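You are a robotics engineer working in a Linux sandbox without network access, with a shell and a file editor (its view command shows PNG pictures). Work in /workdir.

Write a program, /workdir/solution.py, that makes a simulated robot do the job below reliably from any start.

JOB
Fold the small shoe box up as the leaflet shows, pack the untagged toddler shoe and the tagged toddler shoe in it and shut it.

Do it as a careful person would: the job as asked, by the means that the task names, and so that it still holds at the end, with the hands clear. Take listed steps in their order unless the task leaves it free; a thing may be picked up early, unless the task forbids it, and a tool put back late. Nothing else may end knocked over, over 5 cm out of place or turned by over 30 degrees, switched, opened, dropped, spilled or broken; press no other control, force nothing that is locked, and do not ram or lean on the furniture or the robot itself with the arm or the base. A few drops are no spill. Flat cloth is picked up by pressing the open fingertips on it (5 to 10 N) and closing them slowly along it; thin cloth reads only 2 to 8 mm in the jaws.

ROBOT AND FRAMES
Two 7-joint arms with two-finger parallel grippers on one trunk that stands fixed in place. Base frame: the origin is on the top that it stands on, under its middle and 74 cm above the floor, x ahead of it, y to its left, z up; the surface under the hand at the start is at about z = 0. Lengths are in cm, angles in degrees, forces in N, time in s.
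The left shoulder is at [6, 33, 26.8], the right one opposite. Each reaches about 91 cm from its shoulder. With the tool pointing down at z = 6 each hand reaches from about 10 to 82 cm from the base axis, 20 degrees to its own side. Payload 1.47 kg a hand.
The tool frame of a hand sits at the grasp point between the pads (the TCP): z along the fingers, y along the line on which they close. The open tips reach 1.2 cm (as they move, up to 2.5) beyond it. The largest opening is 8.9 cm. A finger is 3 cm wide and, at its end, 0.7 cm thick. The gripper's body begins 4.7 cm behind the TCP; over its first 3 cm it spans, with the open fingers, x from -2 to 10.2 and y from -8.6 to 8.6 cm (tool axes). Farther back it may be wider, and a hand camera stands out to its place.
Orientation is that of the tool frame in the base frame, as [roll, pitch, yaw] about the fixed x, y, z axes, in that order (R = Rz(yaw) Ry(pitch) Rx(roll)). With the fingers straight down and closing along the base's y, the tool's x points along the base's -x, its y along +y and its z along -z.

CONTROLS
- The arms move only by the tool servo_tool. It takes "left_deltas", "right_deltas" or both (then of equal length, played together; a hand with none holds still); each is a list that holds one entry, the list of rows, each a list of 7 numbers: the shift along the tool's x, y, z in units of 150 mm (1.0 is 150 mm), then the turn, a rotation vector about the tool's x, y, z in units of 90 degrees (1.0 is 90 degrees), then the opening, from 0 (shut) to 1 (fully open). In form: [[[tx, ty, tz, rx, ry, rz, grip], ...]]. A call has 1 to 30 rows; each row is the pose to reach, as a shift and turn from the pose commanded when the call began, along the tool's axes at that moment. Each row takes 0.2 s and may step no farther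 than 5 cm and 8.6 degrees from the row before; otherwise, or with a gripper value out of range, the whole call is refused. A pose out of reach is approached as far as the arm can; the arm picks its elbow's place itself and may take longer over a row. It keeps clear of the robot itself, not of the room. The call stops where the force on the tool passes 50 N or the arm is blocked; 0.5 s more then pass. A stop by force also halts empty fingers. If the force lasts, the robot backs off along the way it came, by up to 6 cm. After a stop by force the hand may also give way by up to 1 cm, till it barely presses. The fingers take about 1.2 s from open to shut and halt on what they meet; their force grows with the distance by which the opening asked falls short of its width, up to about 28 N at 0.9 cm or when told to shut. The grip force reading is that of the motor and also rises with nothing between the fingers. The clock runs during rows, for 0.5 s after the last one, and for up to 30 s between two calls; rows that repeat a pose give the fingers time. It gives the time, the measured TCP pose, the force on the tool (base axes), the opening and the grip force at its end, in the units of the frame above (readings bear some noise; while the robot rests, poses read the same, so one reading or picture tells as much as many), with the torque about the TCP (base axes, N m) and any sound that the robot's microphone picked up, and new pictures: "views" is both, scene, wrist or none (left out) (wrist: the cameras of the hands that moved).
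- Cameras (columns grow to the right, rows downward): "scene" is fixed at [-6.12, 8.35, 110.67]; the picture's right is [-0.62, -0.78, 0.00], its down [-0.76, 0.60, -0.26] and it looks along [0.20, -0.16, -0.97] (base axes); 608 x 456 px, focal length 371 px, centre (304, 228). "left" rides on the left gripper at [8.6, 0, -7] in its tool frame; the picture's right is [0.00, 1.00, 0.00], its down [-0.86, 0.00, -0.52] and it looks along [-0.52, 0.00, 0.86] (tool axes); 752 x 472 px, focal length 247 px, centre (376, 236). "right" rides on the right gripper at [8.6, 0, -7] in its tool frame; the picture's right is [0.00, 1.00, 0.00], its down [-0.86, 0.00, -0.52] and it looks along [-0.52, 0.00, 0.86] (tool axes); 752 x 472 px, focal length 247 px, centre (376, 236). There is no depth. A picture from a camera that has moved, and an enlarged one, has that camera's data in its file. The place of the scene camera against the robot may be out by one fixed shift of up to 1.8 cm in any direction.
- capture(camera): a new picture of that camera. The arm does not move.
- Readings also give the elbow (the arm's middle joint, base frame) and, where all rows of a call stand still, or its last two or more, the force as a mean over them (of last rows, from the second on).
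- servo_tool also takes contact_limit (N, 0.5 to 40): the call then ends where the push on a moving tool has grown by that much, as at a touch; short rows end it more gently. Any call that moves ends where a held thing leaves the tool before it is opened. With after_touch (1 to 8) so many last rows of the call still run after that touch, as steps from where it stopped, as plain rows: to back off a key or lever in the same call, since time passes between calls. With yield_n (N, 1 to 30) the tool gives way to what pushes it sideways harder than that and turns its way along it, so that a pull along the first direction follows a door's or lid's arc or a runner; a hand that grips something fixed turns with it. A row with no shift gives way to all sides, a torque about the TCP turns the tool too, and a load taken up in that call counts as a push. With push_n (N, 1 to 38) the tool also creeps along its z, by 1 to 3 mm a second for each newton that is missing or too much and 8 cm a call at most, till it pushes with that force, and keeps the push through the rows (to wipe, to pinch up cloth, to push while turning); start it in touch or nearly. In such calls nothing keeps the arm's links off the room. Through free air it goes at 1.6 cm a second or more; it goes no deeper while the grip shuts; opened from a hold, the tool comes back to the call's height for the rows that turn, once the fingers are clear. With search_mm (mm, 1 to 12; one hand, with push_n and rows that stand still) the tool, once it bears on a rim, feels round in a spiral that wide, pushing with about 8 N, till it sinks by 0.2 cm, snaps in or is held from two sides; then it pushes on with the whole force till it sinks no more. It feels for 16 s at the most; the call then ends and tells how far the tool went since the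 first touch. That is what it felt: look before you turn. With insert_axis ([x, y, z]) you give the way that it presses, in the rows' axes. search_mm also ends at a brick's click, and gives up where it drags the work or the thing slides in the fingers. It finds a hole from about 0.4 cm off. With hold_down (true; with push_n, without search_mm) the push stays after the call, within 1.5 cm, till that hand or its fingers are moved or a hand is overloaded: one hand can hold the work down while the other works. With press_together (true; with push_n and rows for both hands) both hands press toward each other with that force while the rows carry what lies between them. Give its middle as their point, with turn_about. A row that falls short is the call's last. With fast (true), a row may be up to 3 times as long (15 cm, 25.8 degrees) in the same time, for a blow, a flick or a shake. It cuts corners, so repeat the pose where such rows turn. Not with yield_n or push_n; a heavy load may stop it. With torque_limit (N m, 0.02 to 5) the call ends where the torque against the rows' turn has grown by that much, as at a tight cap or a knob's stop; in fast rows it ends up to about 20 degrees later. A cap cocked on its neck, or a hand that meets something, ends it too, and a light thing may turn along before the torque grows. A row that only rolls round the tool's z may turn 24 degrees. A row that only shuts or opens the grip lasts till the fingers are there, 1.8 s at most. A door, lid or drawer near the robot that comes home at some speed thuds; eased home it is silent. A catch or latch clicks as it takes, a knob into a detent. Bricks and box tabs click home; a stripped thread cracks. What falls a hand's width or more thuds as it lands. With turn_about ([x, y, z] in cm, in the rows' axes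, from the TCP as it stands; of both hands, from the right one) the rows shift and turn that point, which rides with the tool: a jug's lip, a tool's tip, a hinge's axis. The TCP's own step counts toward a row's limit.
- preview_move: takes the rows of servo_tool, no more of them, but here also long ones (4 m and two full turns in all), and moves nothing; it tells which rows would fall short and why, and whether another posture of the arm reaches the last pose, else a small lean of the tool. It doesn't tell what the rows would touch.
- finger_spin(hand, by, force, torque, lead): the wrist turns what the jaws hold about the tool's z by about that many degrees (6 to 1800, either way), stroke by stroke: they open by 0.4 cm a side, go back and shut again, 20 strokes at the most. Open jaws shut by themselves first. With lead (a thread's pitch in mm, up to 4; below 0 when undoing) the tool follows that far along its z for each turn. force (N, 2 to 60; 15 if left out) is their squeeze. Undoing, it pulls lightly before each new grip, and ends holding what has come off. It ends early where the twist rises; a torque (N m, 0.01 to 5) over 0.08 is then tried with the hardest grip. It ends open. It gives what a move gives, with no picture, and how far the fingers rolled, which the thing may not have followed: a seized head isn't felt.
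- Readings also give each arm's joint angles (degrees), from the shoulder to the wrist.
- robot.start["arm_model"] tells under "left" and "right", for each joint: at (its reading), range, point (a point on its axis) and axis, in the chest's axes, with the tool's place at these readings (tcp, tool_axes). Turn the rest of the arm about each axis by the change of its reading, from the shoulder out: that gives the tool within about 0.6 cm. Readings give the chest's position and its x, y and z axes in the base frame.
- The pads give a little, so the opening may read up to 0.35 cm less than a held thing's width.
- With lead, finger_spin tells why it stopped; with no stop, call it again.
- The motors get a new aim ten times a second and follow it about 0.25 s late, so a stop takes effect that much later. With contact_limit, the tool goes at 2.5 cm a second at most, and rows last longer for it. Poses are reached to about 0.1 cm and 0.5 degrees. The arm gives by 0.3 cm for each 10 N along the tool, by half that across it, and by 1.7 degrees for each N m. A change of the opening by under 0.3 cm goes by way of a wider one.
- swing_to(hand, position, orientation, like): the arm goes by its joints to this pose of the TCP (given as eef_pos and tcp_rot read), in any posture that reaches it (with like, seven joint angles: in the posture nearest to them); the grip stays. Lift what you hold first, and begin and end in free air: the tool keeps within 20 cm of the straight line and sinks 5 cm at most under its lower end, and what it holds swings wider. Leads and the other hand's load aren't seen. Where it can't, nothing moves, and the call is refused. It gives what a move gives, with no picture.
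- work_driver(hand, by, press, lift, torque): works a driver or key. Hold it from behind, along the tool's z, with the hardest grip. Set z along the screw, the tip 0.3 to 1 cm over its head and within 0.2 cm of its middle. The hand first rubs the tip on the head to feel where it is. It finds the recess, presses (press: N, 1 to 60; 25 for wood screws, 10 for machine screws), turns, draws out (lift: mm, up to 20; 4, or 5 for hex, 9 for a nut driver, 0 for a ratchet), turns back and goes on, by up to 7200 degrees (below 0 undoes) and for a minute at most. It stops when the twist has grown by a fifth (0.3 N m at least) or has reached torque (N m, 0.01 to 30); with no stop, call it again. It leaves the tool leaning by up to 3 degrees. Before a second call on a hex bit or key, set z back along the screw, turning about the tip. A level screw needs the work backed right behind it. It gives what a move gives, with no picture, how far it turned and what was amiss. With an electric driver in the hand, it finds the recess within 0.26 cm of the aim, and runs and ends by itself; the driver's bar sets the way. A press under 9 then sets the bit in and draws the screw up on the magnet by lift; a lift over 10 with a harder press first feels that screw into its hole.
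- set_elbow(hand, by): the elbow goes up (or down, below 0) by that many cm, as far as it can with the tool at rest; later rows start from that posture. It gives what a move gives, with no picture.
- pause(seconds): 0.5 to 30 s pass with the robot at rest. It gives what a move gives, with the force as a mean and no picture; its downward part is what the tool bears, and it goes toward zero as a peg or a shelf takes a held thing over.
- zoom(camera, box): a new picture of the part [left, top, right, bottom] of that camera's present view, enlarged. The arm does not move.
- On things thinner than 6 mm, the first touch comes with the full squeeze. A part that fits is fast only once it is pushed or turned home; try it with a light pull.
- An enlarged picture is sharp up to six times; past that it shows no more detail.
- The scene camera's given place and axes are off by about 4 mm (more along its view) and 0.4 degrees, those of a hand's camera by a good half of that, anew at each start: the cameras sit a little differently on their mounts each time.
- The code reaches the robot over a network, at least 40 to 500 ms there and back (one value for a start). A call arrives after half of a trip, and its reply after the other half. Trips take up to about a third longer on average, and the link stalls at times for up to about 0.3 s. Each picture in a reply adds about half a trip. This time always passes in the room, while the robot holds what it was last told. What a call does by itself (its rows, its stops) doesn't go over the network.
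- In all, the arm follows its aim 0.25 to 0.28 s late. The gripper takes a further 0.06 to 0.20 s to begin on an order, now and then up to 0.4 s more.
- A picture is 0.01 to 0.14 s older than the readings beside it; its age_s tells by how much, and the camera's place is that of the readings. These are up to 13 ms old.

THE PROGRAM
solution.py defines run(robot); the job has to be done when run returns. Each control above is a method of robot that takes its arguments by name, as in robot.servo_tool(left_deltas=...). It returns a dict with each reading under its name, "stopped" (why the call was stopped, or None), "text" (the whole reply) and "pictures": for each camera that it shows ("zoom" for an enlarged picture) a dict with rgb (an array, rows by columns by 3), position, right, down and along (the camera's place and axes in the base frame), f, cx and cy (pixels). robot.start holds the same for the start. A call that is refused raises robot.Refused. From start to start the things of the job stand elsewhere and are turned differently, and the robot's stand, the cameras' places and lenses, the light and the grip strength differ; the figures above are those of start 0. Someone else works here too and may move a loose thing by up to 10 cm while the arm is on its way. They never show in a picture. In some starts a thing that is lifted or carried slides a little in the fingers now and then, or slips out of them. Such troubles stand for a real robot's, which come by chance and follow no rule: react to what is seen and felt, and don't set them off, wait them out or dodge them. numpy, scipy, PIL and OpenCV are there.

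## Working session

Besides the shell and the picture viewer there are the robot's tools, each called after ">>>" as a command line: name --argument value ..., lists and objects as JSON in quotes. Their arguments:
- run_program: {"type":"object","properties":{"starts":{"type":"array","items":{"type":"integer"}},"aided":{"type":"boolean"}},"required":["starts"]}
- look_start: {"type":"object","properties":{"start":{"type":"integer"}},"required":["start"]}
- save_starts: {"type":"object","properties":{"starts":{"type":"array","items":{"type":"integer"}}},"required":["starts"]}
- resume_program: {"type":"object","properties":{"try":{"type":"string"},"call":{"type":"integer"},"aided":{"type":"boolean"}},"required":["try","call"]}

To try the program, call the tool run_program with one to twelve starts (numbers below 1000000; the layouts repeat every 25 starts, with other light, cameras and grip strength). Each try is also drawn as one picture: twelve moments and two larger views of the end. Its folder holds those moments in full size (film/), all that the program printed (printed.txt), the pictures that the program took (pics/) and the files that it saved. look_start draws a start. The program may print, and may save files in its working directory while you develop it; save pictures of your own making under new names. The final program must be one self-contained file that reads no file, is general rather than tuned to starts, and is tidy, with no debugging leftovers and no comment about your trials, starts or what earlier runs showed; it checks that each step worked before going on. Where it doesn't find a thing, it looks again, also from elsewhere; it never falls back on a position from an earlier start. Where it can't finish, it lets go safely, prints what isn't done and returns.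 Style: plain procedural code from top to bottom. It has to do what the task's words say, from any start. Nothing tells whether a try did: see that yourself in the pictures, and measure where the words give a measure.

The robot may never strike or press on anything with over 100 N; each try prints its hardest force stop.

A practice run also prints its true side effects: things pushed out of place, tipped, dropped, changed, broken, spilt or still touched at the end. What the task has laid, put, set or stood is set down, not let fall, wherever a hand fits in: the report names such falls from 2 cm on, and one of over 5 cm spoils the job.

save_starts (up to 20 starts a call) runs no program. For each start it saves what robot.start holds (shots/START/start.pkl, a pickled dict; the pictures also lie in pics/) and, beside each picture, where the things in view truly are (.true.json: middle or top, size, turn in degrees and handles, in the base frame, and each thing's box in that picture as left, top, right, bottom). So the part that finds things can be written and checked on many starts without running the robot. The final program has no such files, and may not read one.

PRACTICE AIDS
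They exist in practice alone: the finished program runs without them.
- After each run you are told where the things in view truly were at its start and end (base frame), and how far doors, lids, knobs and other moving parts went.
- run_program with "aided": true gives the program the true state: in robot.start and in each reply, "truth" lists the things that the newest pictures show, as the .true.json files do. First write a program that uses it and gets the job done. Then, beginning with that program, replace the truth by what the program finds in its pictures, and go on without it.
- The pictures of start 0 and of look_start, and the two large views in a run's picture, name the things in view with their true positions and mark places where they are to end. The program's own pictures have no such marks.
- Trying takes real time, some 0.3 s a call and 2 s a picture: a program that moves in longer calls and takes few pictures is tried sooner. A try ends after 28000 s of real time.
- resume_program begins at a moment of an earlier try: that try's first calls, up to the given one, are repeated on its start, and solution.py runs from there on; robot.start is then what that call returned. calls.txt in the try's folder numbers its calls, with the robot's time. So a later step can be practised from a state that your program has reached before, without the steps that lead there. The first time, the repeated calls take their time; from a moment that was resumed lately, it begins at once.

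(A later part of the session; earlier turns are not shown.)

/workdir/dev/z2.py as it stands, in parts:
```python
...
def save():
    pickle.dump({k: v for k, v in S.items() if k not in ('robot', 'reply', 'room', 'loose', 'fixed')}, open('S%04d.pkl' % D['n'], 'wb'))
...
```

```bash
cd /workdir && cat lt.py | cut -c1-220 | head -24; python3 - <<'E'
import json,numpy as np
from scipy.spatial.transform import Rotation as Rot
for s,ns in ((45,(657,720)),(38,(496,)),(43,(534,535)),(23,(488,))):
    L=[json.loads(l) for l in open(f'runs/066_start{s}/log.jsonl')]
    for n in ns:
        r=L[n-1]; r=r.get('r',r.get('reply',r))
        try: print(s,n,round(r['right_eef_pos'][2]+2.43*Rot.from_euler('xyz',r['right_tcp_rot'],degrees=True).as_matrix()[2,2],2),r['right_wrist_force'])
        except Exception as e: print(list(r)[:12]); break
E
python3 lt.py 066_start45 711 720 lr | cut -c1-110
```

```text
# lt.py RUN a b hand names... : fingertip/force in box frame plus true crease angles
import json,sys,glob,numpy as np
from scipy.spatial.transform import Rotation as Rot
d=sorted(glob.glob('/workdir/runs/*'+sys.argv[1]))[-1]
a,b=int(sys.argv[2]),int(sys.argv[3]); hs=[{'l':'left','r':'right'}[c] for c in sys.argv[4]]
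KEY = {'front wall': 'front', 'back wall': 'back', 'lid': 'lid', 'tuck flap': 'tuck'}
for s,n in (('+','right '),('-','left ')):
    for x,y in (('front ear','fe'),('back ear','be'),('lid wing','w'),('outer wall','o'),('wall top','t'),('inner wall','i')): KEY[n+x]=y+s
for l in open(d+'/log.txt'):
    w=l.split()
    if int(w[0])<=a and w[2]=='look': P=np.array(w[3].split(','),float)
B=Rot.from_euler('z',P[2],degrees=True).as_matrix()
def f(v,n=1): return ','.join('%.*f'%(n,x) for x in v)
for l in map(json.loads,open(d+'/log.jsonl')):
    r=l['r']
    if a<=l['n']<=b and 'left_eef_pos' in r and l['name']!='capture':
        o=[]; T={}
        for t in r.get('truth') or []:
            k=t['name'][15:]
            if k in KEY: T[KEY[k]]='%.0f'%t['now']
            if t['name']=='small shoe box': T['box']=f((np.array(t['centre'])-P*(1,1,0))@B)+',%.0f'%((t['yaw']-P[2]+180)%360-180)
        for h in hs:
            R=Rot.from_euler('xyz',r[h+'_tcp_rot'],degrees=True).as_matrix(); w=r[h+'_width']
            p=(r[h+'_eef_pos']+R[:,2]*(-3.2+np.sqrt(5.7**2-(w/2-.85)**2))-P*(1,1,0))@B
45 657 5.72 [0.6, -1.1, 12.5]
45 720 6.12 [1.9, -0.6, 13.0]
38 496 5.56 [0.4, -1.1, 0.2]
43 534 7.85 [1.1, -0.7, -0.6]
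43 535 15.92 [0.2, -0.3, -0.2]
23 488 15.75 [0.5, -0.4, -0.6]
711 t1344 r20 l(4.1,-5.8,3.3) F(2,-2,0) w0.2 r(-7.8,4.5,6.1) F(-2,-0,10) w0.0  
712 t1345 r3 l(4.1,-5.8,3.3) F(2,-2,0) w0.2 r(-7.8,4.4,6.1) F(-3,-1,11) w0.0  
713 t1346 r3 l(4.1,-5.8,3.3) F(2,-2,0) w0.2 r(-7.8,4.5,6.1) F(-3,-2,13) w0.0  
714 t1348 l3 l(4.0,-5.7,3.3) F(0,-0,-0) w3.1 r(-7.8,4.5,6.1) F(-3,-1,13) w0.0  
715 t1349 l3 l(4.0,-5.8,10.3) F(0,-0,0) w3.1 r(-7.8,4.5,6.1) F(-2,-2,12) w0.0  
716 t1351 sw l(14.9,-5.2,13.0) F(-0,0,-0) w3.1 r(-7.8,4.5,6.1) F(-2,-1,13) w0.0  
717 t1353 sw l(30.6,-6.4,26.2) F(-1,0,-0) w3.1 r(-7.8,4.5,6.1) F(-2,-1,11) w0.0  
718 t1355 sw l(23.1,2.5,12.7) F(0,1,-1) w3.1 r(-7.8,4.5,6.1) F(-2,-1,14) w0.0  
719 t1356 l1 l(23.3,2.0,13.7) F(0,-0,0) w8.8 r(-7.8,4.5,6.1) F(-2,-1,13) w0.0  
720 t1357 l2 l(23.4,1.9,13.8) F(0,1,-0) w8.8 r(-7.8,4.5,6.1) F(-1,-2,13) w0.0  
```

>>> run_program --starts '[100,72,77,79,81,83,85,87,64,66]'

```text
start 100: the program ran to its end; ended at 1233 s after 707 calls; force stops 0; side effects: none; picture: runs/068_start100/film.png
truly, at the start (base frame, cm): small shoe box middle [17.5, -9.7, 0.1], turned -92.0 degrees; untagged toddler shoe middle [7.9, 19.0, 2.6], turned 142.0 degrees; small shoe box inside top [17.9, -9.7, 0.2], turned -92.0 degrees; tagged toddler shoe middle [21.3, -38.3, 2.6], turned 142.0 degrees; small shoe box tuck flap middle [43.6, -10.4, 0.1], turned to -0.0 degrees (shut 90.0, open 0.0); small shoe box left lid wing middle [35.5, -0.5, 0.1], turned to 0.0 degrees (shut 90.0, open 0.0); small shoe box lid middle [35.2, -10.1, 0.1], turned to -0.0 degrees (shut 90.0, open 0.0); small shoe box right lid wing middle [35.0, -19.8, 0.1], turned to 0.0 degrees (shut 90.0, open 0.0); small shoe box back wall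 middle [26.4, -9.9, 0.1], turned to -0.0 degrees (shut 90.0, open 0.0); small shoe box left back ear middle [26.5, 0.5, 0.1], turned to 0.0 degrees (shut 90.0, open 0.0); small shoe box right back ear middle [25.9, -20.3, 0.1], turned to 0.0 degrees (shut 90.0, open 0.0); small shoe box left outer wall middle [17.8, 1.6, 0.1], turned to -0.0 degrees (shut 90.0, open 0.0); small shoe box left wall top middle [17.9, 5.1, 0.1], turned to 0.0 degrees (shut 90.0, open 0.0); small shoe box left inner wall middle [18.0, 8.5, 0.1], turned to 0.0 degrees (shut 90.0, open 0.0); box leaflet middle [49.1, -41.6, 13.3], turned -98.0 degrees; packed blue carton middle [54.7, 31.5, 11.0], turned -92.0 degrees
truly, at the end (base frame, cm): small shoe box middle [30.9, 0.2, 0.1], turned 105.0 degrees; small shoe box lid middle [30.7, 0.1, 6.3], turned to 93.3 degrees (shut 90.0, open 0.0); small shoe box front wall middle [36.4, 1.7, 3.3], turned to 89.8 degrees (shut 90.0, open 0.0); small shoe box tuck flap middle [36.1, 1.6, 3.2], turned to 86.1 degrees (shut 90.0, open 0.0); small shoe box right wall top middle [28.8, 7.8, 6.5], turned to 88.2 degrees (shut 90.0, open 0.0); small shoe box left wall top middle [33.0, -7.4, 6.5], turned to 86.5 degrees (shut 90.0, open 0.0); small shoe box back wall middle [25.4, -1.4, 3.3], turned to 88.8 degrees (shut 90.0, open 0.0); small shoe box right inner wall middle [28.9, 7.5, 3.4], turned to 91.1 degrees (shut 90.0, open 0.0); small shoe box left inner wall middle [32.9, -7.2, 3.4], turned to 92.8 degrees (shut 90.0, open 0.0); small shoe box right outer wall middle [28.8, 8.0, 3.3], turned to 89.6 degrees (shut 90.0, open 0.0); small shoe box left outer wall middle [33.1, -7.7, 3.3], turned to 89.6 degrees (shut 90.0, open 0.0); packed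 blue carton middle [54.7, 31.5, 11.0], turned -92.0 degrees; packed blue carton middle [54.5, 32.0, 3.7], turned -87.0 degrees
truly, parts that move: small shoe box tuck flap turns from 90 (shut) to 0 (open) degrees: -0 at the start, -0 to 126.1 on the way, 86.1 at the end; small shoe box left lid wing turns from 90 (shut) to 0 (open) degrees: 0 at the start, -0.1 to 166.6 on the way, 95.3 at the end; small shoe box lid turns from 90 (shut) to 0 (open) degrees: -0 at the start, -18.3 to 93.4 on the way, 93.3 at the end; small shoe box right lid wing turns from 90 (shut) to 0 (open) degrees: 0 at the start, 0 to 168.2 on the way, 98.9 at the end; small shoe box back wall turns from 90 (shut) to 0 (open) degrees: -0 at the start, -0.2 to 91.8 on the way, 88.8 at the end; small shoe box left back ear turns from 90 (shut) to 0 (open) degrees: 0 at the start, 0 to 163.2 on the way, 89.5 at the end; small shoe box right back ear turns from 90 (shut) to 0 (open) degrees: 0 at the start, 0 to 161.5 on the way, 89.5 at the end; small shoe box left outer wall turns from 90 (shut) to 0 (open) degrees: -0 at the start, -0.1 to 90.4 on the way, 89.6 at the end

start 72: the program ran to its end; ended at 1287 s after 723 calls; force stops 0; side effects: none; picture: runs/068_start72/film.png
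truly, at the start (base frame, cm): small shoe box middle [6.5, 17.8, 0.1], turned -104.0 degrees; untagged toddler shoe middle [35.7, 46.6, 2.6], turned -151.0 degrees; tagged toddler shoe middle [33.7, -1.7, 2.6], turned -74.0 degrees; small shoe box tuck flap middle [31.8, 11.3, 0.1], turned to -0.0 degrees (shut 90.0, open 0.0); small shoe box lid middle [23.6, 13.4, 0.1], turned to -0.0 degrees (shut 90.0, open 0.0); box leaflet middle [52.2, -17.0, 13.3], turned -91.0 degrees; small shoe box right lid wing middle [21.4, 4.0, 0.1], turned to 0.0 degrees (shut 90.0, open 0.0); small shoe box left lid wing middle [26.1, 22.8, 0.1], turned to 0.0 degrees (shut 90.0, open 0.0); small shoe box back wall middle [15.1, 15.6, 0.1], turned to -0.0 degrees (shut 90.0, open 0.0); small shoe box right back ear middle [12.4, 5.6, 0.1], turned to 0.0 degrees (shut 90.0, open 0.0); small shoe box left back ear middle [17.5, 25.7, 0.1], turned to 0.0 degrees (shut 90.0, open 0.0); packed blue carton middle [54.7, 61.5, 11.0], turned -92.0 degrees
truly, at the end (base frame, cm): small shoe box lid middle [33.4, 20.1, 6.3], turned to 93.4 degrees (shut 90.0, open 0.0); small shoe box front wall middle [38.7, 22.9, 3.3], turned to 90.0 degrees (shut 90.0, open 0.0); small shoe box tuck flap middle [38.4, 22.7, 3.2], turned to 86.0 degrees (shut 90.0, open 0.0); small shoe box left wall top middle [37.3, 13.2, 6.5], turned to 86.6 degrees (shut 90.0, open 0.0); small shoe box right wall top middle [30.0, 27.2, 6.5], turned to 88.8 degrees (shut 90.0, open 0.0); small shoe box back wall middle [28.6, 17.5, 3.3], turned to 88.7 degrees (shut 90.0, open 0.0); small shoe box left inner wall middle [37.2, 13.5, 3.4], turned to 92.7 degrees (shut 90.0, open 0.0); small shoe box right inner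 wall middle [30.1, 26.9, 3.4], turned to 90.6 degrees (shut 90.0, open 0.0); small shoe box left outer wall middle [37.4, 13.1, 3.3], turned to 89.6 degrees (shut 90.0, open 0.0); small shoe box right outer wall middle [29.9, 27.4, 3.3], turned to 89.6 degrees (shut 90.0, open 0.0); packed blue carton middle [54.7, 61.5, 11.0], turned -92.0 degrees; packed blue carton middle [54.5, 62.0, 3.7], turned -87.0 degrees; box leaflet middle [52.2, -17.0, 13.3], turned -91.0 degrees
truly, parts that move: small shoe box tuck flap turns from 90 (shut) to 0 (open) degrees: -0 at the start, -0 to 131.8 on the way, 86 at the end; small shoe box lid turns from 90 (shut) to 0 (open) degrees: -0 at the start, -18.2 to 93.4 on the way, 93.4 at the end; small shoe box right lid wing turns from 90 (shut) to 0 (open) degrees: 0 at the start, 0 to 169.3 on the way, 94.4 at the end; small shoe box left lid wing turns from 90 (shut) to 0 (open) degrees: 0 at the start, -0.1 to 163.5 on the way, 94.2 at the end; small shoe box back wall turns from 90 (shut) to 0 (open) degrees: -0 at the start, -0.2 to 91.8 on the way, 88.7 at the end; small shoe box right back ear turns from 90 (shut) to 0 (open) degrees: 0 at the start, 0 to 166 on the way, 89.5 at the end; small shoe box left back ear turns from 90 (shut) to 0 (open) degrees: 0 at the start, 0 to 159.4 on the way, 89.5 at the end; small shoe box left inner wall turns from 90 (shut) to 0 (open) degrees: 0 at the start, 0 to 154.3 on the way, 92.7 at the end

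start 77: the program ran to its end; ended at 1345 s after 729 calls; force stops 0; side effects: none; picture: runs/068_start77/film.png
truly, at the start (base frame, cm): small shoe box middle [11.8, 17.9, 0.1], turned -84.0 degrees; untagged toddler shoe middle [17.0, 42.8, 2.6], turned -82.0 degrees; small shoe box inside top [12.2, 17.9, 0.2], turned -84.0 degrees; tagged toddler shoe middle [25.3, -12.8, 2.6], turned 45.0 degrees; box leaflet middle [51.0, -10.7, 13.3], turned -90.0 degrees; small shoe box right lid wing middle [30.6, 10.2, 0.1], turned to 0.0 degrees (shut 90.0, open 0.0); small shoe box tuck flap middle [37.8, 20.8, 0.1], turned to -0.0 degrees (shut 90.0, open 0.0); small shoe box lid middle [29.4, 19.8, 0.1], turned to -0.0 degrees (shut 90.0, open 0.0); small shoe box right back ear middle [21.6, 8.5, 0.1], turned to 0.0 degrees (shut 90.0, open 0.0); small shoe box back wall middle [20.7, 18.9, 0.1], turned to -0.0 degrees (shut 90.0, open 0.0); small shoe box right inner wall middle [13.8, -0.1, 0.1], turned to 0.0 degrees (shut 90.0, open 0.0); small shoe box left lid wing middle [28.4, 29.4, 0.1], turned to 0.0 degrees (shut 90.0, open 0.0); small shoe box right outer wall middle [13.0, 6.7, 0.1], turned to -0.0 degrees (shut 90.0, open 0.0); small shoe box left inner wall middle [9.8, 35.9, 0.1], turned to 0.0 degrees (shut 90.0, open 0.0); small shoe box left wall top middle [10.2, 32.5, 0.1], turned to 0.0 degrees (shut 90.0, open 0.0); small shoe box left back ear middle [19.4, 29.2, 0.1], turned to 0.0 degrees (shut 90.0, open 0.0)
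truly, at the end (base frame, cm): small shoe box middle [33.7, 20.8, 0.1], turned 118.0 degrees; small shoe box lid middle [33.5, 20.7, 6.3], turned to 93.5 degrees (shut 90.0, open 0.0); small shoe box front wall middle [38.8, 23.5, 3.3], turned to 89.8 degrees (shut 90.0, open 0.0); small shoe box tuck flap middle [38.5, 23.4, 3.2], turned to 85.9 degrees (shut 90.0, open 0.0); small shoe box left wall top middle [37.4, 13.9, 6.5], turned to 86.6 degrees (shut 90.0, open 0.0); small shoe box right wall top middle [30.0, 27.8, 6.5], turned to 89.6 degrees (shut 90.0, open 0.0); small shoe box back wall middle [28.6, 18.2, 3.3], turned to 88.7 degrees (shut 90.0, open 0.0); small shoe box left inner wall middle [37.2, 14.1, 3.4], turned to 92.7 degrees (shut 90.0, open 0.0); small shoe box right inner wall middle [30.2, 27.6, 3.4], turned to 89.7 degrees (shut 90.0, open 0.0); small shoe box left outer wall middle [37.5, 13.7, 3.3], turned to 89.6 degrees (shut 90.0, open 0.0); small shoe box right outer wall middle [29.9, 28.0, 3.3], turned to 89.6 degrees (shut 90.0, open 0.0); packed blue carton middle [54.7, 56.5, 11.0], turned -92.0 degrees; packed blue carton middle [54.5, 57.0, 3.7], turned -87.0 degrees; box leaflet middle [51.0, -10.7, 13.3], turned -90.0 degrees
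truly, parts that move: small shoe box right lid wing turns from 90 (shut) to 0 (open) degrees: 0 at the start, 0 to 169 on the way, 94.7 at the end; small shoe box tuck flap turns from 90 (shut) to 0 (open) degrees: -0 at the start, -0 to 131.4 on the way, 85.9 at the end; small shoe box lid turns from 90 (shut) to 0 (open) degrees: -0 at the start, -18.6 to 93.8 on the way, 93.5 at the end; small shoe box right back ear turns from 90 (shut) to 0 (open) degrees: 0 at the start, 0 to 164.4 on the way, 89.5 at the end; small shoe box back wall turns from 90 (shut) to 0 (open) degrees: -0 at the start, -0.2 to 91.8 on the way, 88.7 at the end; small shoe box right inner wall turns from 90 (shut) to 0 (open) degrees: 0 at the start, 0 to 154.4 on the way, 89.7 at the end; small shoe box left lid wing turns from 90 (shut) to 0 (open) degrees: 0 at the start, -0.1 to 163.7 on the way, 93.8 at the end; small shoe box right outer wall turns from 90 (shut) to 0 (open) degrees: -0 at the start, -0.1 to 90.4 on the way, 89.6 at the end

start 79: the program ran to its end; ended at 1475 s after 715 calls; force stops 0; side effects: none; picture: runs/068_start79/film.png
truly, at the start (base frame, cm): small shoe box middle [17.0, 13.8, 0.1], turned -93.0 degrees; untagged toddler shoe middle [25.7, 32.3, 2.7], turned 121.0 degrees; small shoe box inside top [17.4, 13.8, 0.2], turned -93.0 degrees; tagged toddler shoe middle [19.0, -21.1, 2.6], turned 3.0 degrees; packed blue carton middle [54.7, 51.5, 11.0], turned -92.0 degrees; packed blue carton middle [54.5, 52.0, 3.7], turned -87.0 degrees; box leaflet middle [47.1, -22.3, 13.3], turned -82.0 degrees; small shoe box right lid wing middle [34.2, 3.2, 0.1], turned to 0.0 degrees (shut 90.0, open 0.0); small shoe box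 tuck flap middle [43.1, 12.3, 0.1], turned to -0.0 degrees (shut 90.0, open 0.0); small shoe box lid middle [34.7, 12.8, 0.1], turned to -0.0 degrees (shut 90.0, open 0.0); small shoe box left lid wing middle [35.3, 22.4, 0.1], turned to 0.0 degrees (shut 90.0, open 0.0); small shoe box right back ear middle [25.1, 3.0, 0.1], turned to 0.0 degrees (shut 90.0, open 0.0); small shoe box left inner wall middle [18.1, 31.9, 0.1], turned to 0.0 degrees (shut 90.0, open 0.0); small shoe box left back ear middle [26.3, 23.7, 0.1], turned to 0.0 degrees (shut 90.0, open 0.0); small shoe box back wall middle [25.9, 13.3, 0.1], turned to 0.0 degrees (shut 90.0, open 0.0); small shoe box left wall top middle [17.9, 28.5, 0.1], turned to 0.0 degrees (shut 90.0, open 0.0)
truly, at the end (base frame, cm): small shoe box lid middle [34.8, 23.3, 6.3], turned to 93.6 degrees (shut 90.0, open 0.0); small shoe box front wall middle [39.7, 26.7, 3.3], turned to 89.9 degrees (shut 90.0, open 0.0); small shoe box tuck flap middle [39.5, 26.6, 3.2], turned to 85.8 degrees (shut 90.0, open 0.0); small shoe box left wall top middle [39.5, 17.0, 6.5], turned to 86.7 degrees (shut 90.0, open 0.0); small shoe box right wall top middle [30.6, 30.0, 6.5], turned to 89.9 degrees (shut 90.0, open 0.0); small shoe box back wall middle [30.3, 20.2, 3.3], turned to 88.5 degrees (shut 90.0, open 0.0); small shoe box left inner wall middle [39.3, 17.2, 3.4], turned to 92.7 degrees (shut 90.0, open 0.0); small shoe box right inner wall middle [30.7, 29.7, 3.4], turned to 89.5 degrees (shut 90.0, open 0.0); small shoe box left outer wall middle [39.6, 16.8, 3.3], turned to 89.6 degrees (shut 90.0, open 0.0); small shoe box right outer wall middle [30.5, 30.2, 3.3], turned to 89.6 degrees (shut 90.0, open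 0.0); packed blue carton middle [54.7, 51.5, 11.0], turned -92.0 degrees; packed blue carton middle [54.5, 52.0, 3.7], turned -87.0 degrees
truly, parts that move: small shoe box right lid wing turns from 90 (shut) to 0 (open) degrees: 0 at the start, 0 to 163.2 on the way, 94.3 at the end; small shoe box tuck flap turns from 90 (shut) to 0 (open) degrees: -0 at the start, -0 to 133 on the way, 85.8 at the end; small shoe box lid turns from 90 (shut) to 0 (open) degrees: -0 at the start, -17.9 to 93.6 on the way, 93.6 at the end; small shoe box left lid wing turns from 90 (shut) to 0 (open) degrees: 0 at the start, -0.1 to 163.9 on the way, 94.4 at the end; small shoe box right back ear turns from 90 (shut) to 0 (open) degrees: 0 at the start, 0 to 163 on the way, 89.5 at the end; small shoe box left inner wall turns from 90 (shut) to 0 (open) degrees: 0 at the start, 0 to 155 on the way, 92.7 at the end; small shoe box left back ear turns from 90 (shut) to 0 (open) degrees: 0 at the start, 0 to 160.9 on the way, 89.5 at the end; small shoe box back wall turns from 90 (shut) to 0 (open) degrees: 0 at the start, -0.2 to 91.8 on the way, 88.5 at the end

start 81: the program ran to its end; ended at 1481 s after 794 calls; force stops 0; side effects: none; picture: runs/068_start81/film.png
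truly, at the start (base frame, cm): small shoe box middle [4.7, 18.1, 0.1], turned -88.0 degrees; untagged toddler shoe middle [9.7, 52.7, 2.6], turned 152.0 degrees; box leaflet middle [43.6, -16.5, 13.3], turned -94.0 degrees; small shoe box tuck flap middle [30.8, 19.0, 0.1], turned to -0.0 degrees (shut 90.0, open 0.0); small shoe box right lid wing middle [22.8, 9.1, 0.1], turned to 0.0 degrees (shut 90.0, open 0.0); small shoe box lid middle [22.3, 18.7, 0.1], turned to -0.0 degrees (shut 90.0, open 0.0); small shoe box left inner wall middle [4.0, 36.2, 0.1], turned to 0.0 degrees (shut 90.0, open 0.0); small shoe box right back ear middle [13.8, 8.0, 0.1], turned to 0.0 degrees (shut 90.0, open 0.0); small shoe box left lid wing middle [22.1, 28.4, 0.1], turned to 0.0 degrees (shut 90.0, open 0.0); small shoe box back wall middle [13.6, 18.4, 0.1], turned to -0.0 degrees (shut 90.0, open 0.0)
truly, at the end (base frame, cm): small shoe box lid middle [33.5, 28.7, 6.3], turned to 92.6 degrees (shut 90.0, open 0.0); small shoe box front wall middle [37.1, 33.4, 3.3], turned to 89.8 degrees (shut 90.0, open 0.0); small shoe box left wall top middle [39.8, 24.1, 6.5], turned to 86.7 degrees (shut 90.0, open 0.0); small shoe box tuck flap middle [36.9, 33.2, 3.2], turned to 86.9 degrees (shut 90.0, open 0.0); small shoe box right wall top middle [27.4, 33.7, 6.5], turned to 89.3 degrees (shut 90.0, open 0.0); small shoe box back wall middle [30.1, 24.3, 3.3], turned to 89.5 degrees (shut 90.0, open 0.0); small shoe box left inner wall middle [39.6, 24.2, 3.4], turned to 92.6 degrees (shut 90.0, open 0.0); small shoe box right inner wall middle [27.6, 33.5, 3.4], turned to 90.5 degrees (shut 90.0, open 0.0); small shoe box left outer wall middle [40.0, 23.9, 3.3],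 turned to 89.6 degrees (shut 90.0, open 0.0); small shoe box right outer wall middle [27.2, 33.8, 3.3], turned to 89.6 degrees (shut 90.0, open 0.0); packed blue carton middle [49.7, 61.5, 11.0], turned -92.0 degrees; packed blue carton middle [49.5, 62.0, 3.7], turned -87.0 degrees
truly, parts that move: small shoe box tuck flap turns from 90 (shut) to 0 (open) degrees: -0 at the start, -0 to 131.4 on the way, 86.9 at the end; small shoe box right lid wing turns from 90 (shut) to 0 (open) degrees: 0 at the start, 0 to 165.2 on the way, 92.7 at the end; small shoe box lid turns from 90 (shut) to 0 (open) degrees: -0 at the start, -2.7 to 92.7 on the way, 92.6 at the end; small shoe box left inner wall turns from 90 (shut) to 0 (open) degrees: 0 at the start, 0 to 155.3 on the way, 92.6 at the end; small shoe box right back ear turns from 90 (shut) to 0 (open) degrees: 0 at the start, 0 to 164.1 on the way, 89.5 at the end; small shoe box left lid wing turns from 90 (shut) to 0 (open) degrees: 0 at the start, -0.1 to 166.3 on the way, 96.1 at the end; small shoe box back wall turns from 90 (shut) to 0 (open) degrees: -0 at the start, -0.4 to 91.8 on the way, 89.5 at the end; small shoe box left back ear turns from 90 (shut) to 0 (open) degrees: 0 at the start, 0 to 161.2 on the way, 89.5 at the end

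start 83: the program ran to its end; ended at 1447 s after 809 calls; force stops 0; side effects: none; picture: runs/068_start83/film.png
truly, at the start (base frame, cm): small shoe box middle [11.3, -14.2, 0.1], turned -88.0 degrees; untagged toddler shoe middle [18.3, 14.1, 2.6], turned -162.0 degrees; small shoe box inside top [11.7, -14.2, 0.2], turned -88.0 degrees; tagged toddler shoe middle [21.2, -37.6, 2.6], turned -67.0 degrees; small shoe box tuck flap middle [37.4, -13.1, 0.1], turned to -0.0 degrees (shut 90.0, open 0.0); packed blue carton middle [54.7, 31.5, 11.0], turned -92.0 degrees; small shoe box left lid wing middle [28.7, -3.8, 0.1], turned to 0.0 degrees (shut 90.0, open 0.0); small shoe box lid middle [29.0, -13.5, 0.1], turned to -0.0 degrees (shut 90.0, open 0.0); heel light middle [15.5, -94.0, 0.9], turned -95.0 degrees; packed blue carton middle [54.5, 32.0, 3.7], turned -87.0 degrees; cell lid middle [22.5, -94.0, 0.5], turned -90.0 degrees; shank middle [5.5, -99.0, 0.5], turned -98.0 degrees; small shoe box right lid wing middle [29.5, -23.1, 0.1], turned to 0.0 degrees (shut 90.0, open 0.0); small shoe box left back ear middle [19.6, -3.5, 0.1], turned to 0.0 degrees (shut 90.0, open 0.0); coin cell middle [29.0, -94.0, 1.8], turned -90.0 degrees; small shoe box back wall middle [20.2, -13.9, 0.1], turned to -0.0 degrees (shut 90.0, open 0.0)
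truly, at the end (base frame, cm): small shoe box middle [33.5, 4.9, 0.1], turned 120.0 degrees; small shoe box lid middle [33.4, 4.8, 6.3], turned to 91.9 degrees (shut 90.0, open 0.0); small shoe box front wall middle [38.5, 7.7, 3.3], turned to 89.3 degrees (shut 90.0, open 0.0); small shoe box tuck flap middle [38.3, 7.6, 3.2], turned to 87.6 degrees (shut 90.0, open 0.0); small shoe box right wall top middle [29.6, 11.7, 6.5], turned to 85.0 degrees (shut 90.0, open 0.0); small shoe box left wall top middle [37.4, -2.0, 6.5], turned to 86.7 degrees (shut 90.0, open 0.0); small shoe box back wall middle [28.6, 2.0, 3.3], turned to 90.2 degrees (shut 90.0, open 0.0); small shoe box right inner wall middle [29.7, 11.4, 3.4], turned to 94.3 degrees (shut 90.0, open 0.0); small shoe box left inner wall middle [37.3, -1.7, 3.4], turned to 92.6 degrees (shut 90.0, open 0.0); small shoe box right outer wall middle [29.5, 11.9, 3.3], turned to 89.6 degrees (shut 90.0, open 0.0); small shoe box left outer wall middle [37.6, -2.1, 3.3], turned to 89.6 degrees (shut 90.0, open 0.0); packed blue carton middle [54.7, 31.5, 11.0], turned -92.0 degrees; packed blue carton middle [54.5, 32.0, 3.7], turned -87.0 degrees
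truly, parts that move: small shoe box tuck flap turns from 90 (shut) to 0 (open) degrees: -0 at the start, -0 to 131.8 on the way, 87.6 at the end; small shoe box left lid wing turns from 90 (shut) to 0 (open) degrees: 0 at the start, -0.1 to 169.2 on the way, 96.8 at the end; small shoe box lid turns from 90 (shut) to 0 (open) degrees: -0 at the start, -17.3 to 93.1 on the way, 91.9 at the end; small shoe box right lid wing turns from 90 (shut) to 0 (open) degrees: 0 at the start, 0 to 165.2 on the way, 94 at the end; small shoe box left back ear turns from 90 (shut) to 0 (open) degrees: 0 at the start, 0 to 162.8 on the way, 89.5 at the end; small shoe box back wall turns from 90 (shut) to 0 (open) degrees: -0 at the start, -0.3 to 91.9 on the way, 90.2 at the end; small shoe box right back ear turns from 90 (shut) to 0 (open) degrees: 0 at the start, 0 to 161.9 on the way, 89.5 at the end; small shoe box left outer wall turns from 90 (shut) to 0 (open) degrees: -0 at the start, -0.1 to 90.4 on the way, 89.6 at the end

start 85: the program ran to its end; ended at 1266 s after 669 calls; force stops 0; side effects: none; picture: runs/068_start85/film.png
truly, at the start (base frame, cm): small shoe box middle [17.3, 7.3, 0.1], turned -100.0 degrees; untagged toddler shoe middle [35.4, 30.7, 2.6], turned 63.0 degrees; small shoe box inside top [17.7, 7.3, 0.2], turned -100.0 degrees; tagged toddler shoe middle [19.4, -31.1, 2.6], turned 52.0 degrees; box leaflet middle [48.7, -33.7, 13.3], turned -96.0 degrees; small shoe box right lid wing middle [33.1, -5.3, 0.1], turned to 0.0 degrees (shut 90.0, open 0.0); small shoe box tuck flap middle [43.0, 2.8, 0.1], turned to -0.0 degrees (shut 90.0, open 0.0); packed blue carton middle [54.7, 41.5, 11.0], turned -92.0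 degrees; small shoe box lid middle [34.7, 4.3, 0.1], turned to -0.0 degrees (shut 90.0, open 0.0); small shoe box left lid wing middle [36.5, 13.7, 0.1], turned to 0.0 degrees (shut 90.0, open 0.0); small shoe box right back ear middle [24.1, -4.4, 0.1], turned to 0.0 degrees (shut 90.0, open 0.0); small shoe box left back ear middle [27.7, 16.0, 0.1], turned to 0.0 degrees (shut 90.0, open 0.0); packed blue carton middle [54.5, 42.0, 3.7], turned -87.0 degrees; small shoe box back wall middle [26.1, 5.8, 0.1], turned to -0.0 degrees (shut 90.0, open 0.0); small shoe box left inner wall middle [20.5, 25.2, 0.1], turned to 0.0 degrees (shut 90.0, open 0.0); small shoe box left wall top middle [19.9, 21.9, 0.1], turned to 0.0 degrees (shut 90.0, open 0.0)
truly, at the end (base frame, cm): small shoe box lid middle [28.9, 5.3, 6.3], turned to 92.6 degrees (shut 90.0, open 0.0); small shoe box front wall middle [29.9, 11.0, 3.3], turned to 90.1 degrees (shut 90.0, open 0.0); small shoe box left wall top middle [36.7, 4.1, 6.5], turned to 86.6 degrees (shut 90.0, open 0.0); small shoe box tuck flap middle [29.8, 10.8, 3.2], turned to 86.9 degrees (shut 90.0, open 0.0); small shoe box right wall top middle [21.2, 6.7, 6.5], turned to 85.7 degrees (shut 90.0, open 0.0); small shoe box back wall middle [28.0, -0.2, 3.3], turned to 89.5 degrees (shut 90.0, open 0.0); small shoe box right lid wing middle [21.9, 6.5, 3.9], turned to 93.1 degrees (shut 90.0, open 0.0); small shoe box left inner wall middle [36.4, 4.2, 3.4], turned to 92.7 degrees (shut 90.0, open 0.0); small shoe box right inner wall middle [21.4, 6.7, 3.4], turned to 93.7 degrees (shut 90.0, open 0.0); small shoe box left outer wall middle [36.9, 4.1, 3.3], turned to 89.6 degrees (shut 90.0, open 0.0); small shoe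 box right outer wall middle [20.9, 6.8, 3.3], turned to 89.6 degrees (shut 90.0, open 0.0); packed blue carton middle [54.7, 41.5, 11.0], turned -92.0 degrees; packed blue carton middle [54.5, 42.0, 3.7], turned -87.0 degrees; box leaflet middle [48.7, -33.7, 13.3], turned -96.0 degrees
truly, parts that move: small shoe box right lid wing turns from 90 (shut) to 0 (open) degrees: 0 at the start, 0 to 166.9 on the way, 93.1 at the end; small shoe box tuck flap turns from 90 (shut) to 0 (open) degrees: -0 at the start, -0 to 130.3 on the way, 86.9 at the end; small shoe box lid turns from 90 (shut) to 0 (open) degrees: -0 at the start, -16.8 to 92.7 on the way, 92.6 at the end; small shoe box left lid wing turns from 90 (shut) to 0 (open) degrees: 0 at the start, -0.1 to 166.5 on the way, 95.5 at the end; small shoe box right back ear turns from 90 (shut) to 0 (open) degrees: 0 at the start, 0 to 160.6 on the way, 89.5 at the end; small shoe box left back ear turns from 90 (shut) to 0 (open) degrees: 0 at the start, 0 to 163.4 on the way, 89.5 at the end; small shoe box back wall turns from 90 (shut) to 0 (open) degrees: -0 at the start, -0.5 to 91.2 on the way, 89.5 at the end; small shoe box left inner wall turns from 90 (shut) to 0 (open) degrees: 0 at the start, 0 to 155.5 on the way, 92.7 at the end

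start 87: the program ran to its end; ended at 1453 s after 672 calls; force stops 0; side effects: none; picture: runs/068_start87/film.png
truly, at the start (base frame, cm): small shoe box middle [17.4, -12.6, 0.1], turned -71.0 degrees; untagged toddler shoe middle [17.5, 17.1, 2.6], turned -76.0 degrees; small shoe box inside top [17.8, -12.5, 0.2], turned -71.0 degrees; tagged toddler shoe middle [21.6, -37.0, 2.6], turned 128.0 degrees; small shoe box tuck flap middle [42.1, -4.2, 0.1], turned to -0.0 degrees (shut 90.0, open 0.0); small shoe box lid middle [34.1, -6.9, 0.1], turned to -0.0 degrees (shut 90.0, open 0.0); small shoe box left lid wing middle [31.1, 2.3, 0.1], turned to 0.0 degrees (shut 90.0, open 0.0); small shoe box right lid wing middle [37.4, -16.0, 0.1], turned to 0.0 degrees (shut 90.0, open 0.0); small shoe box back wall middle [25.8, -9.8, 0.1], turned to -0.0 degrees (shut 90.0, open 0.0); packed blue carton middle [54.7, 31.5, 11.0], turned -92.0 degrees; small shoe box left back ear middle [22.3, 0.0, 0.1], turned to 0.0 degrees (shut 90.0, open 0.0); heel light middle [15.5, -94.0, 0.9], turned -95.0 degrees; small shoe box right back ear middle [29.0, -19.6, 0.1], turned to 0.0 degrees (shut 90.0, open 0.0); cell lid middle [22.5, -94.0, 0.5], turned -90.0 degrees; shank middle [5.5, -99.0, 0.5], turned -98.0 degrees; packed blue carton middle [54.5, 32.0, 3.7], turned -87.0 degrees
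truly, at the end (base frame, cm): small shoe box middle [33.5, 4.7, 0.1], turned 116.0 degrees; small shoe box lid middle [33.4, 4.6, 6.3], turned to 92.3 degrees (shut 90.0, open 0.0); small shoe box front wall middle [38.7, 7.2, 3.3], turned to 89.9 degrees (shut 90.0, open 0.0); small shoe box left wall top middle [37.0, -2.4, 6.5], turned to 86.9 degrees (shut 90.0, open 0.0); small shoe box tuck flap middle [38.4, 7.1, 3.2], turned to 87.2 degrees (shut 90.0, open 0.0); small shoe box right wall top middle [30.0, 11.7, 6.5], turned to 90.4 degrees (shut 90.0, open 0.0); small shoe box back wall middle [28.4, 2.1, 3.3], turned to 89.8 degrees (shut 90.0, open 0.0); small shoe box left inner wall middle [36.9, -2.1, 3.4], turned to 92.4 degrees (shut 90.0, open 0.0); small shoe box right inner wall middle [30.2, 11.5, 3.4], turned to 88.9 degrees (shut 90.0, open 0.0); small shoe box left outer wall middle [37.1, -2.6, 3.3], turned to 89.6 degrees (shut 90.0, open 0.0); small shoe box right outer wall middle [29.9, 11.9, 3.3], turned to 89.6 degrees (shut 90.0, open 0.0); packed blue carton middle [54.7, 31.5, 11.0], turned -92.0 degrees; packed blue carton middle [54.5, 32.0, 3.7], turned -87.0 degrees
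truly, parts that move: small shoe box tuck flap turns from 90 (shut) to 0 (open) degrees: -0 at the start, -0 to 131.2 on the way, 87.2 at the end; small shoe box lid turns from 90 (shut) to 0 (open) degrees: -0 at the start, -18.1 to 92.4 on the way, 92.3 at the end; small shoe box left lid wing turns from 90 (shut) to 0 (open) degrees: 0 at the start, -0.1 to 167.2 on the way, 96.8 at the end; small shoe box right lid wing turns from 90 (shut) to 0 (open) degrees: 0 at the start, 0 to 168.3 on the way, 93.1 at the end; small shoe box back wall turns from 90 (shut) to 0 (open) degrees: -0 at the start, -0.2 to 91.9 on the way, 89.8 at the end; small shoe box left back ear turns from 90 (shut) to 0 (open) degrees: 0 at the start, 0 to 163.1 on the way, 89.5 at the end; small shoe box right back ear turns from 90 (shut) to 0 (open) degrees: 0 at the start, 0 to 161.1 on the way, 89.5 at the end; small shoe box right inner wall turns from 90 (shut) to 0 (open) degrees: 0 at the start, 0 to 154.9 on the way, 88.9 at the end

start 64: the program ran to its end; ended at 1515 s after 779 calls; force stops 1, the hardest at 50 N; side effects: none; picture: runs/068_start64/film.png
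truly, at the start (base frame, cm): small shoe box middle [2.8, 18.2, 0.1], turned -81.0 degrees; untagged toddler shoe middle [19.1, 38.8, 2.6], turned -167.0 degrees; small shoe box inside top [3.2, 18.2, 0.2], turned -81.0 degrees; tagged toddler shoe middle [7.4, -17.7, 2.6], turned 148.0 degrees; box leaflet middle [37.6, -17.0, 13.3], turned -109.0 degrees; small shoe box right lid wing middle [21.9, 11.6, 0.1], turned to 0.0 degrees (shut 90.0, open 0.0); small shoe box tuck flap middle [28.6, 22.5, 0.1], turned to -0.0 degrees (shut 90.0, open 0.0); small shoe box left inner wall middle [-0.2, 36.0, 0.1], turned to 0.0 degrees (shut 90.0, open 0.0); small shoe box left wall top middle [0.4, 32.7, 0.1], turned to 0.0 degrees (shut 90.0, open 0.0); small shoe box lid middle [20.2, 21.1, 0.1], turned to -0.0 degrees (shut 90.0, open 0.0)
truly, at the end (base frame, cm): small shoe box middle [28.7, 31.6, 0.1], turned 161.0 degrees; small shoe box lid middle [28.7, 31.5, 6.3], turned to 92.2 degrees (shut 90.0, open 0.0); small shoe box front wall middle [30.6, 37.0, 3.3], turned to 89.9 degrees (shut 90.0, open 0.0); small shoe box tuck flap middle [30.6, 36.8, 3.2], turned to 87.3 degrees (shut 90.0, open 0.0); small shoe box left wall top middle [36.2, 29.0, 6.5], turned to 86.9 degrees (shut 90.0, open 0.0); small shoe box right wall top middle [21.3, 34.2, 6.5], turned to 88.5 degrees (shut 90.0, open 0.0); small shoe box back wall middle [26.8, 26.2, 3.3], turned to 89.9 degrees (shut 90.0, open 0.0); small shoe box left inner wall middle [35.9, 29.1, 3.4], turned to 92.5 degrees (shut 90.0, open 0.0); small shoe box right inner wall middle [21.6, 34.1, 3.4], turned to 90.8 degrees (shut 90.0, open 0.0); small shoe box left outer wall middle [36.4, 28.9, 3.3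], turned to 89.6 degrees (shut 90.0, open 0.0); small shoe box right outer wall middle [21.1, 34.3, 3.3], turned to 89.6 degrees (shut 90.0, open 0.0); packed blue carton middle [50.0, 56.9, 11.0], turned -92.0 degrees; packed blue carton middle [49.8, 57.4, 3.7], turned -87.0 degrees
truly, parts that move: small shoe box right lid wing turns from 90 (shut) to 0 (open) degrees: 0 at the start, 0 to 166.2 on the way, 94 at the end; small shoe box tuck flap turns from 90 (shut) to 0 (open) degrees: -0 at the start, -0 to 130.7 on the way, 87.3 at the end; small shoe box left inner wall turns from 90 (shut) to 0 (open) degrees: 0 at the start, 0 to 153.9 on the way, 92.5 at the end; small shoe box left wall top turns from 90 (shut) to 0 (open) degrees: 0 at the start, -2.4 to 88.2 on the way, 86.9 at the end; small shoe box lid turns from 90 (shut) to 0 (open) degrees: -0 at the start, -6.7 to 92.6 on the way, 92.2 at the end; small shoe box left lid wing turns from 90 (shut) to 0 (open) degrees: 0 at the start, -0.1 to 165.1 on the way, 95 at the end; small shoe box right back ear turns from 90 (shut) to 0 (open) degrees: 0 at the start, 0 to 163.6 on the way, 89.5 at the end; small shoe box back wall turns from 90 (shut) to 0 (open) degrees: -0 at the start, -0.2 to 91.8 on the way, 89.9 at the end

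start 66: the program ran to its end; ended at 1213 s after 684 calls; force stops 0; side effects: none; picture: runs/068_start66/film.png
truly, at the start (base frame, cm): small shoe box middle [9.9, 14.4, 0.1], turned -91.0 degrees; untagged toddler shoe middle [29.5, 39.5, 2.6], turned -13.0 degrees; small shoe box inside top [10.3, 14.4, 0.2], turned -91.0 degrees; tagged toddler shoe middle [20.9, -26.8, 2.6], turned 100.0 degrees; small shoe box tuck flap middle [36.1, 13.9, 0.1], turned to -0.0 degrees (shut 90.0, open 0.0); small shoe box right lid wing middle [27.6, 4.4, 0.1], turned to 0.0 degrees (shut 90.0, open 0.0); small shoe box lid middle [27.6, 14.1, 0.1], turned to -0.0 degrees (shut 90.0, open 0.0); small shoe box left inner wall middle [10.2, 32.5, 0.1], turned to 0.0 degrees (shut 90.0, open 0.0); small shoe box right back ear middle [18.5, 3.8, 0.1], turned to 0.0 degrees (shut 90.0, open 0.0); small shoe box left lid wing middle [27.9, 23.7, 0.1], turned to 0.0 degrees (shut 90.0, open 0.0); small shoe box back wall middle [18.9, 14.2, 0.1], turned to -0.0 degrees (shut 90.0, open 0.0); small shoe box left wall top middle [10.2, 29.1, 0.1], turned to 0.0 degrees (shut 90.0, open 0.0); box leaflet middle [44.3, -28.3, 13.3], turned -96.0 degrees; packed blue carton middle [54.7, 51.5, 11.0], turned -92.0 degrees; small shoe box left outer wall middle [10.1, 25.7, 0.1], turned to -0.0 degrees (shut 90.0, open 0.0); small shoe box left back ear middle [18.9, 24.6, 0.1], turned to 0.0 degrees (shut 90.0, open 0.0)
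truly, at the end (base frame, cm): small shoe box lid middle [32.1, 10.7, 6.3], turned to 93.8 degrees (shut 90.0, open 0.0); small shoe box front wall middle [38.1, 10.9, 3.3], turned to 89.5 degrees (shut 90.0, open 0.0); small shoe box tuck flap middle [37.8, 10.9, 3.2], turned to 85.6 degrees (shut 90.0, open 0.0); small shoe box right wall top middle [32.2, 18.6, 6.5], turned to 85.5 degrees (shut 90.0, open 0.0); small shoe box left wall top middle [32.6, 2.9, 6.5], turned to 86.0 degrees (shut 90.0, open 0.0); small shoe box back wall middle [26.6, 10.6, 3.3], turned to 88.3 degrees (shut 90.0, open 0.0); small shoe box right inner wall middle [32.2, 18.3, 3.4], turned to 93.9 degrees (shut 90.0, open 0.0); small shoe box left inner wall middle [32.6, 3.1, 3.4], turned to 93.4 degrees (shut 90.0, open 0.0); small shoe box right outer wall middle [32.2, 18.8, 3.3], turned to 89.6 degrees (shut 90.0, open 0.0); small shoe box left outer wall middle [32.6, 2.6, 3.3], turned to 89.6 degrees (shut 90.0, open 0.0); box leaflet middle [44.3, -28.3, 13.3], turned -96.0 degrees; packed blue carton middle [54.7, 51.5, 11.0], turned -92.0 degrees; packed blue carton middle [54.5, 52.0, 3.7], turned -87.0 degrees
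truly, parts that move: small shoe box tuck flap turns from 90 (shut) to 0 (open) degrees: -0 at the start, -0 to 127.5 on the way, 85.6 at the end; small shoe box right lid wing turns from 90 (shut) to 0 (open) degrees: 0 at the start, 0 to 166.6 on the way, 97.7 at the end; small shoe box lid turns from 90 (shut) to 0 (open) degrees: -0 at the start, -17.7 to 93.8 on the way, 93.8 at the end; small shoe box left inner wall turns from 90 (shut) to 0 (open) degrees: 0 at the start, 0 to 156 on the way, 93.4 at the end; small shoe box right back ear turns from 90 (shut) to 0 (open) degrees: 0 at the start, 0 to 160.8 on the way, 89.5 at the end; small shoe box left lid wing turns from 90 (shut) to 0 (open) degrees: 0 at the start, -0.1 to 165.4 on the way, 94.6 at the end; small shoe box back wall turns from 90 (shut) to 0 (open) degrees: -0 at the start, -0.6 to 90.8 on the way, 88.3 at the end; small shoe box left wall top turns from 90 (shut) to 0 (open) degrees: 0 at the start, -2.4 to 87.4 on the way, 86 at the end
```

```bash
cd /workdir && cmp solution.py final_068.py && python3 - <<'E'
import glob
from PIL import Image,ImageDraw
W,H=250,157
im=Image.new('RGB',(W*6,H*5))
for i,s in enumerate((100,72,77,79,81,83,85,87,64,66)):
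    fs=sorted(glob.glob(f'runs/068_start{s}/pics/*.png'),key=lambda f:int(f.split('/')[-1].split('_')[0]))
    for j,f in enumerate((fs[-7],fs[-4],fs[-1])):
        p=Image.open(f).convert('RGB'); w,h=p.size
        p=p.crop((w*.2,h*.1,w*.8,h*.7)).resize((W,H)); ImageDraw.Draw(p).text((2,2),str(s),fill=(255,255,0))
        im.paste(p,((i%2*3+j)*W,i//2*H))
im.save('m.png')
E
```

```text
(no output)
```

View /workdir/m.png

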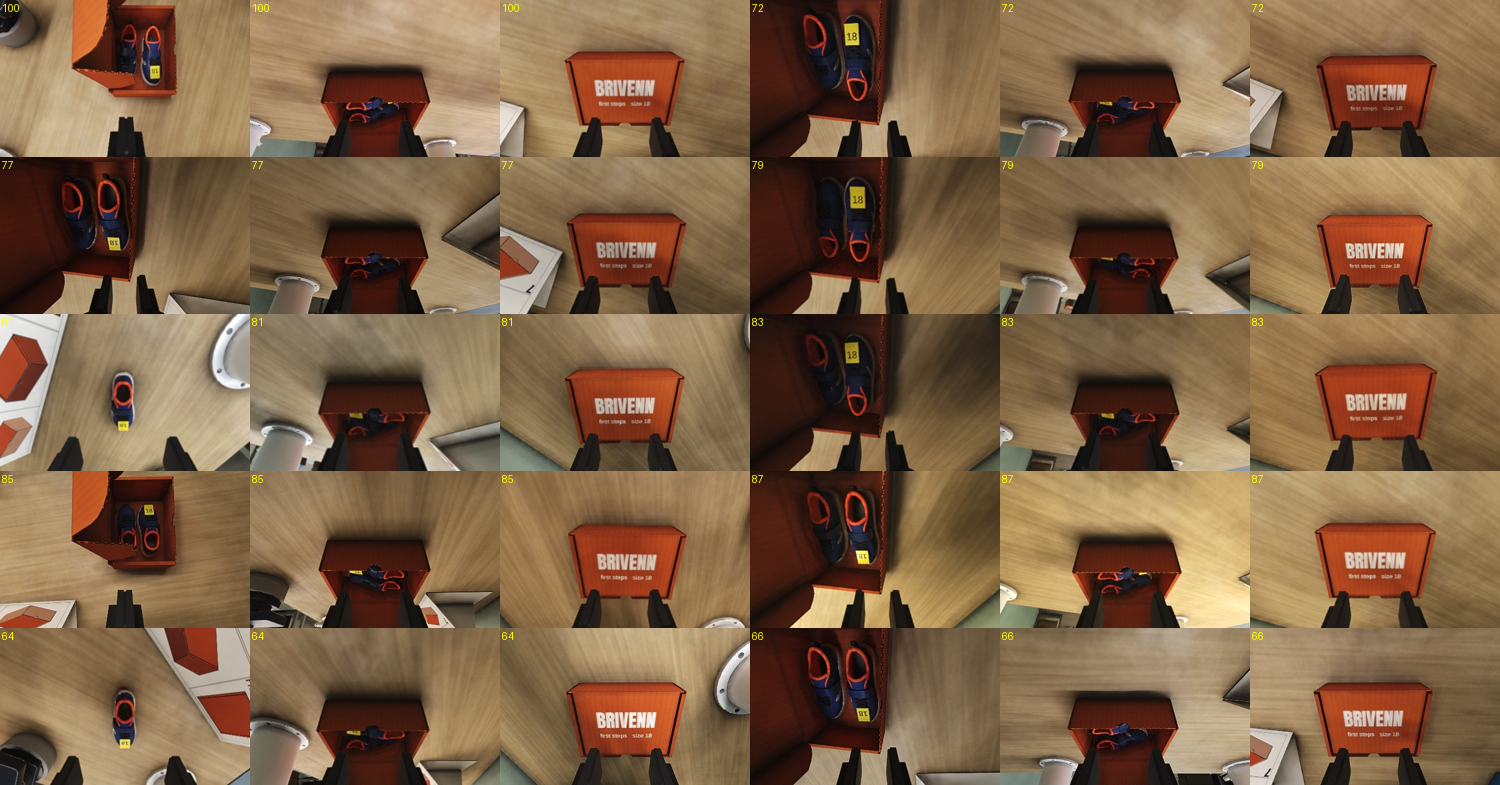

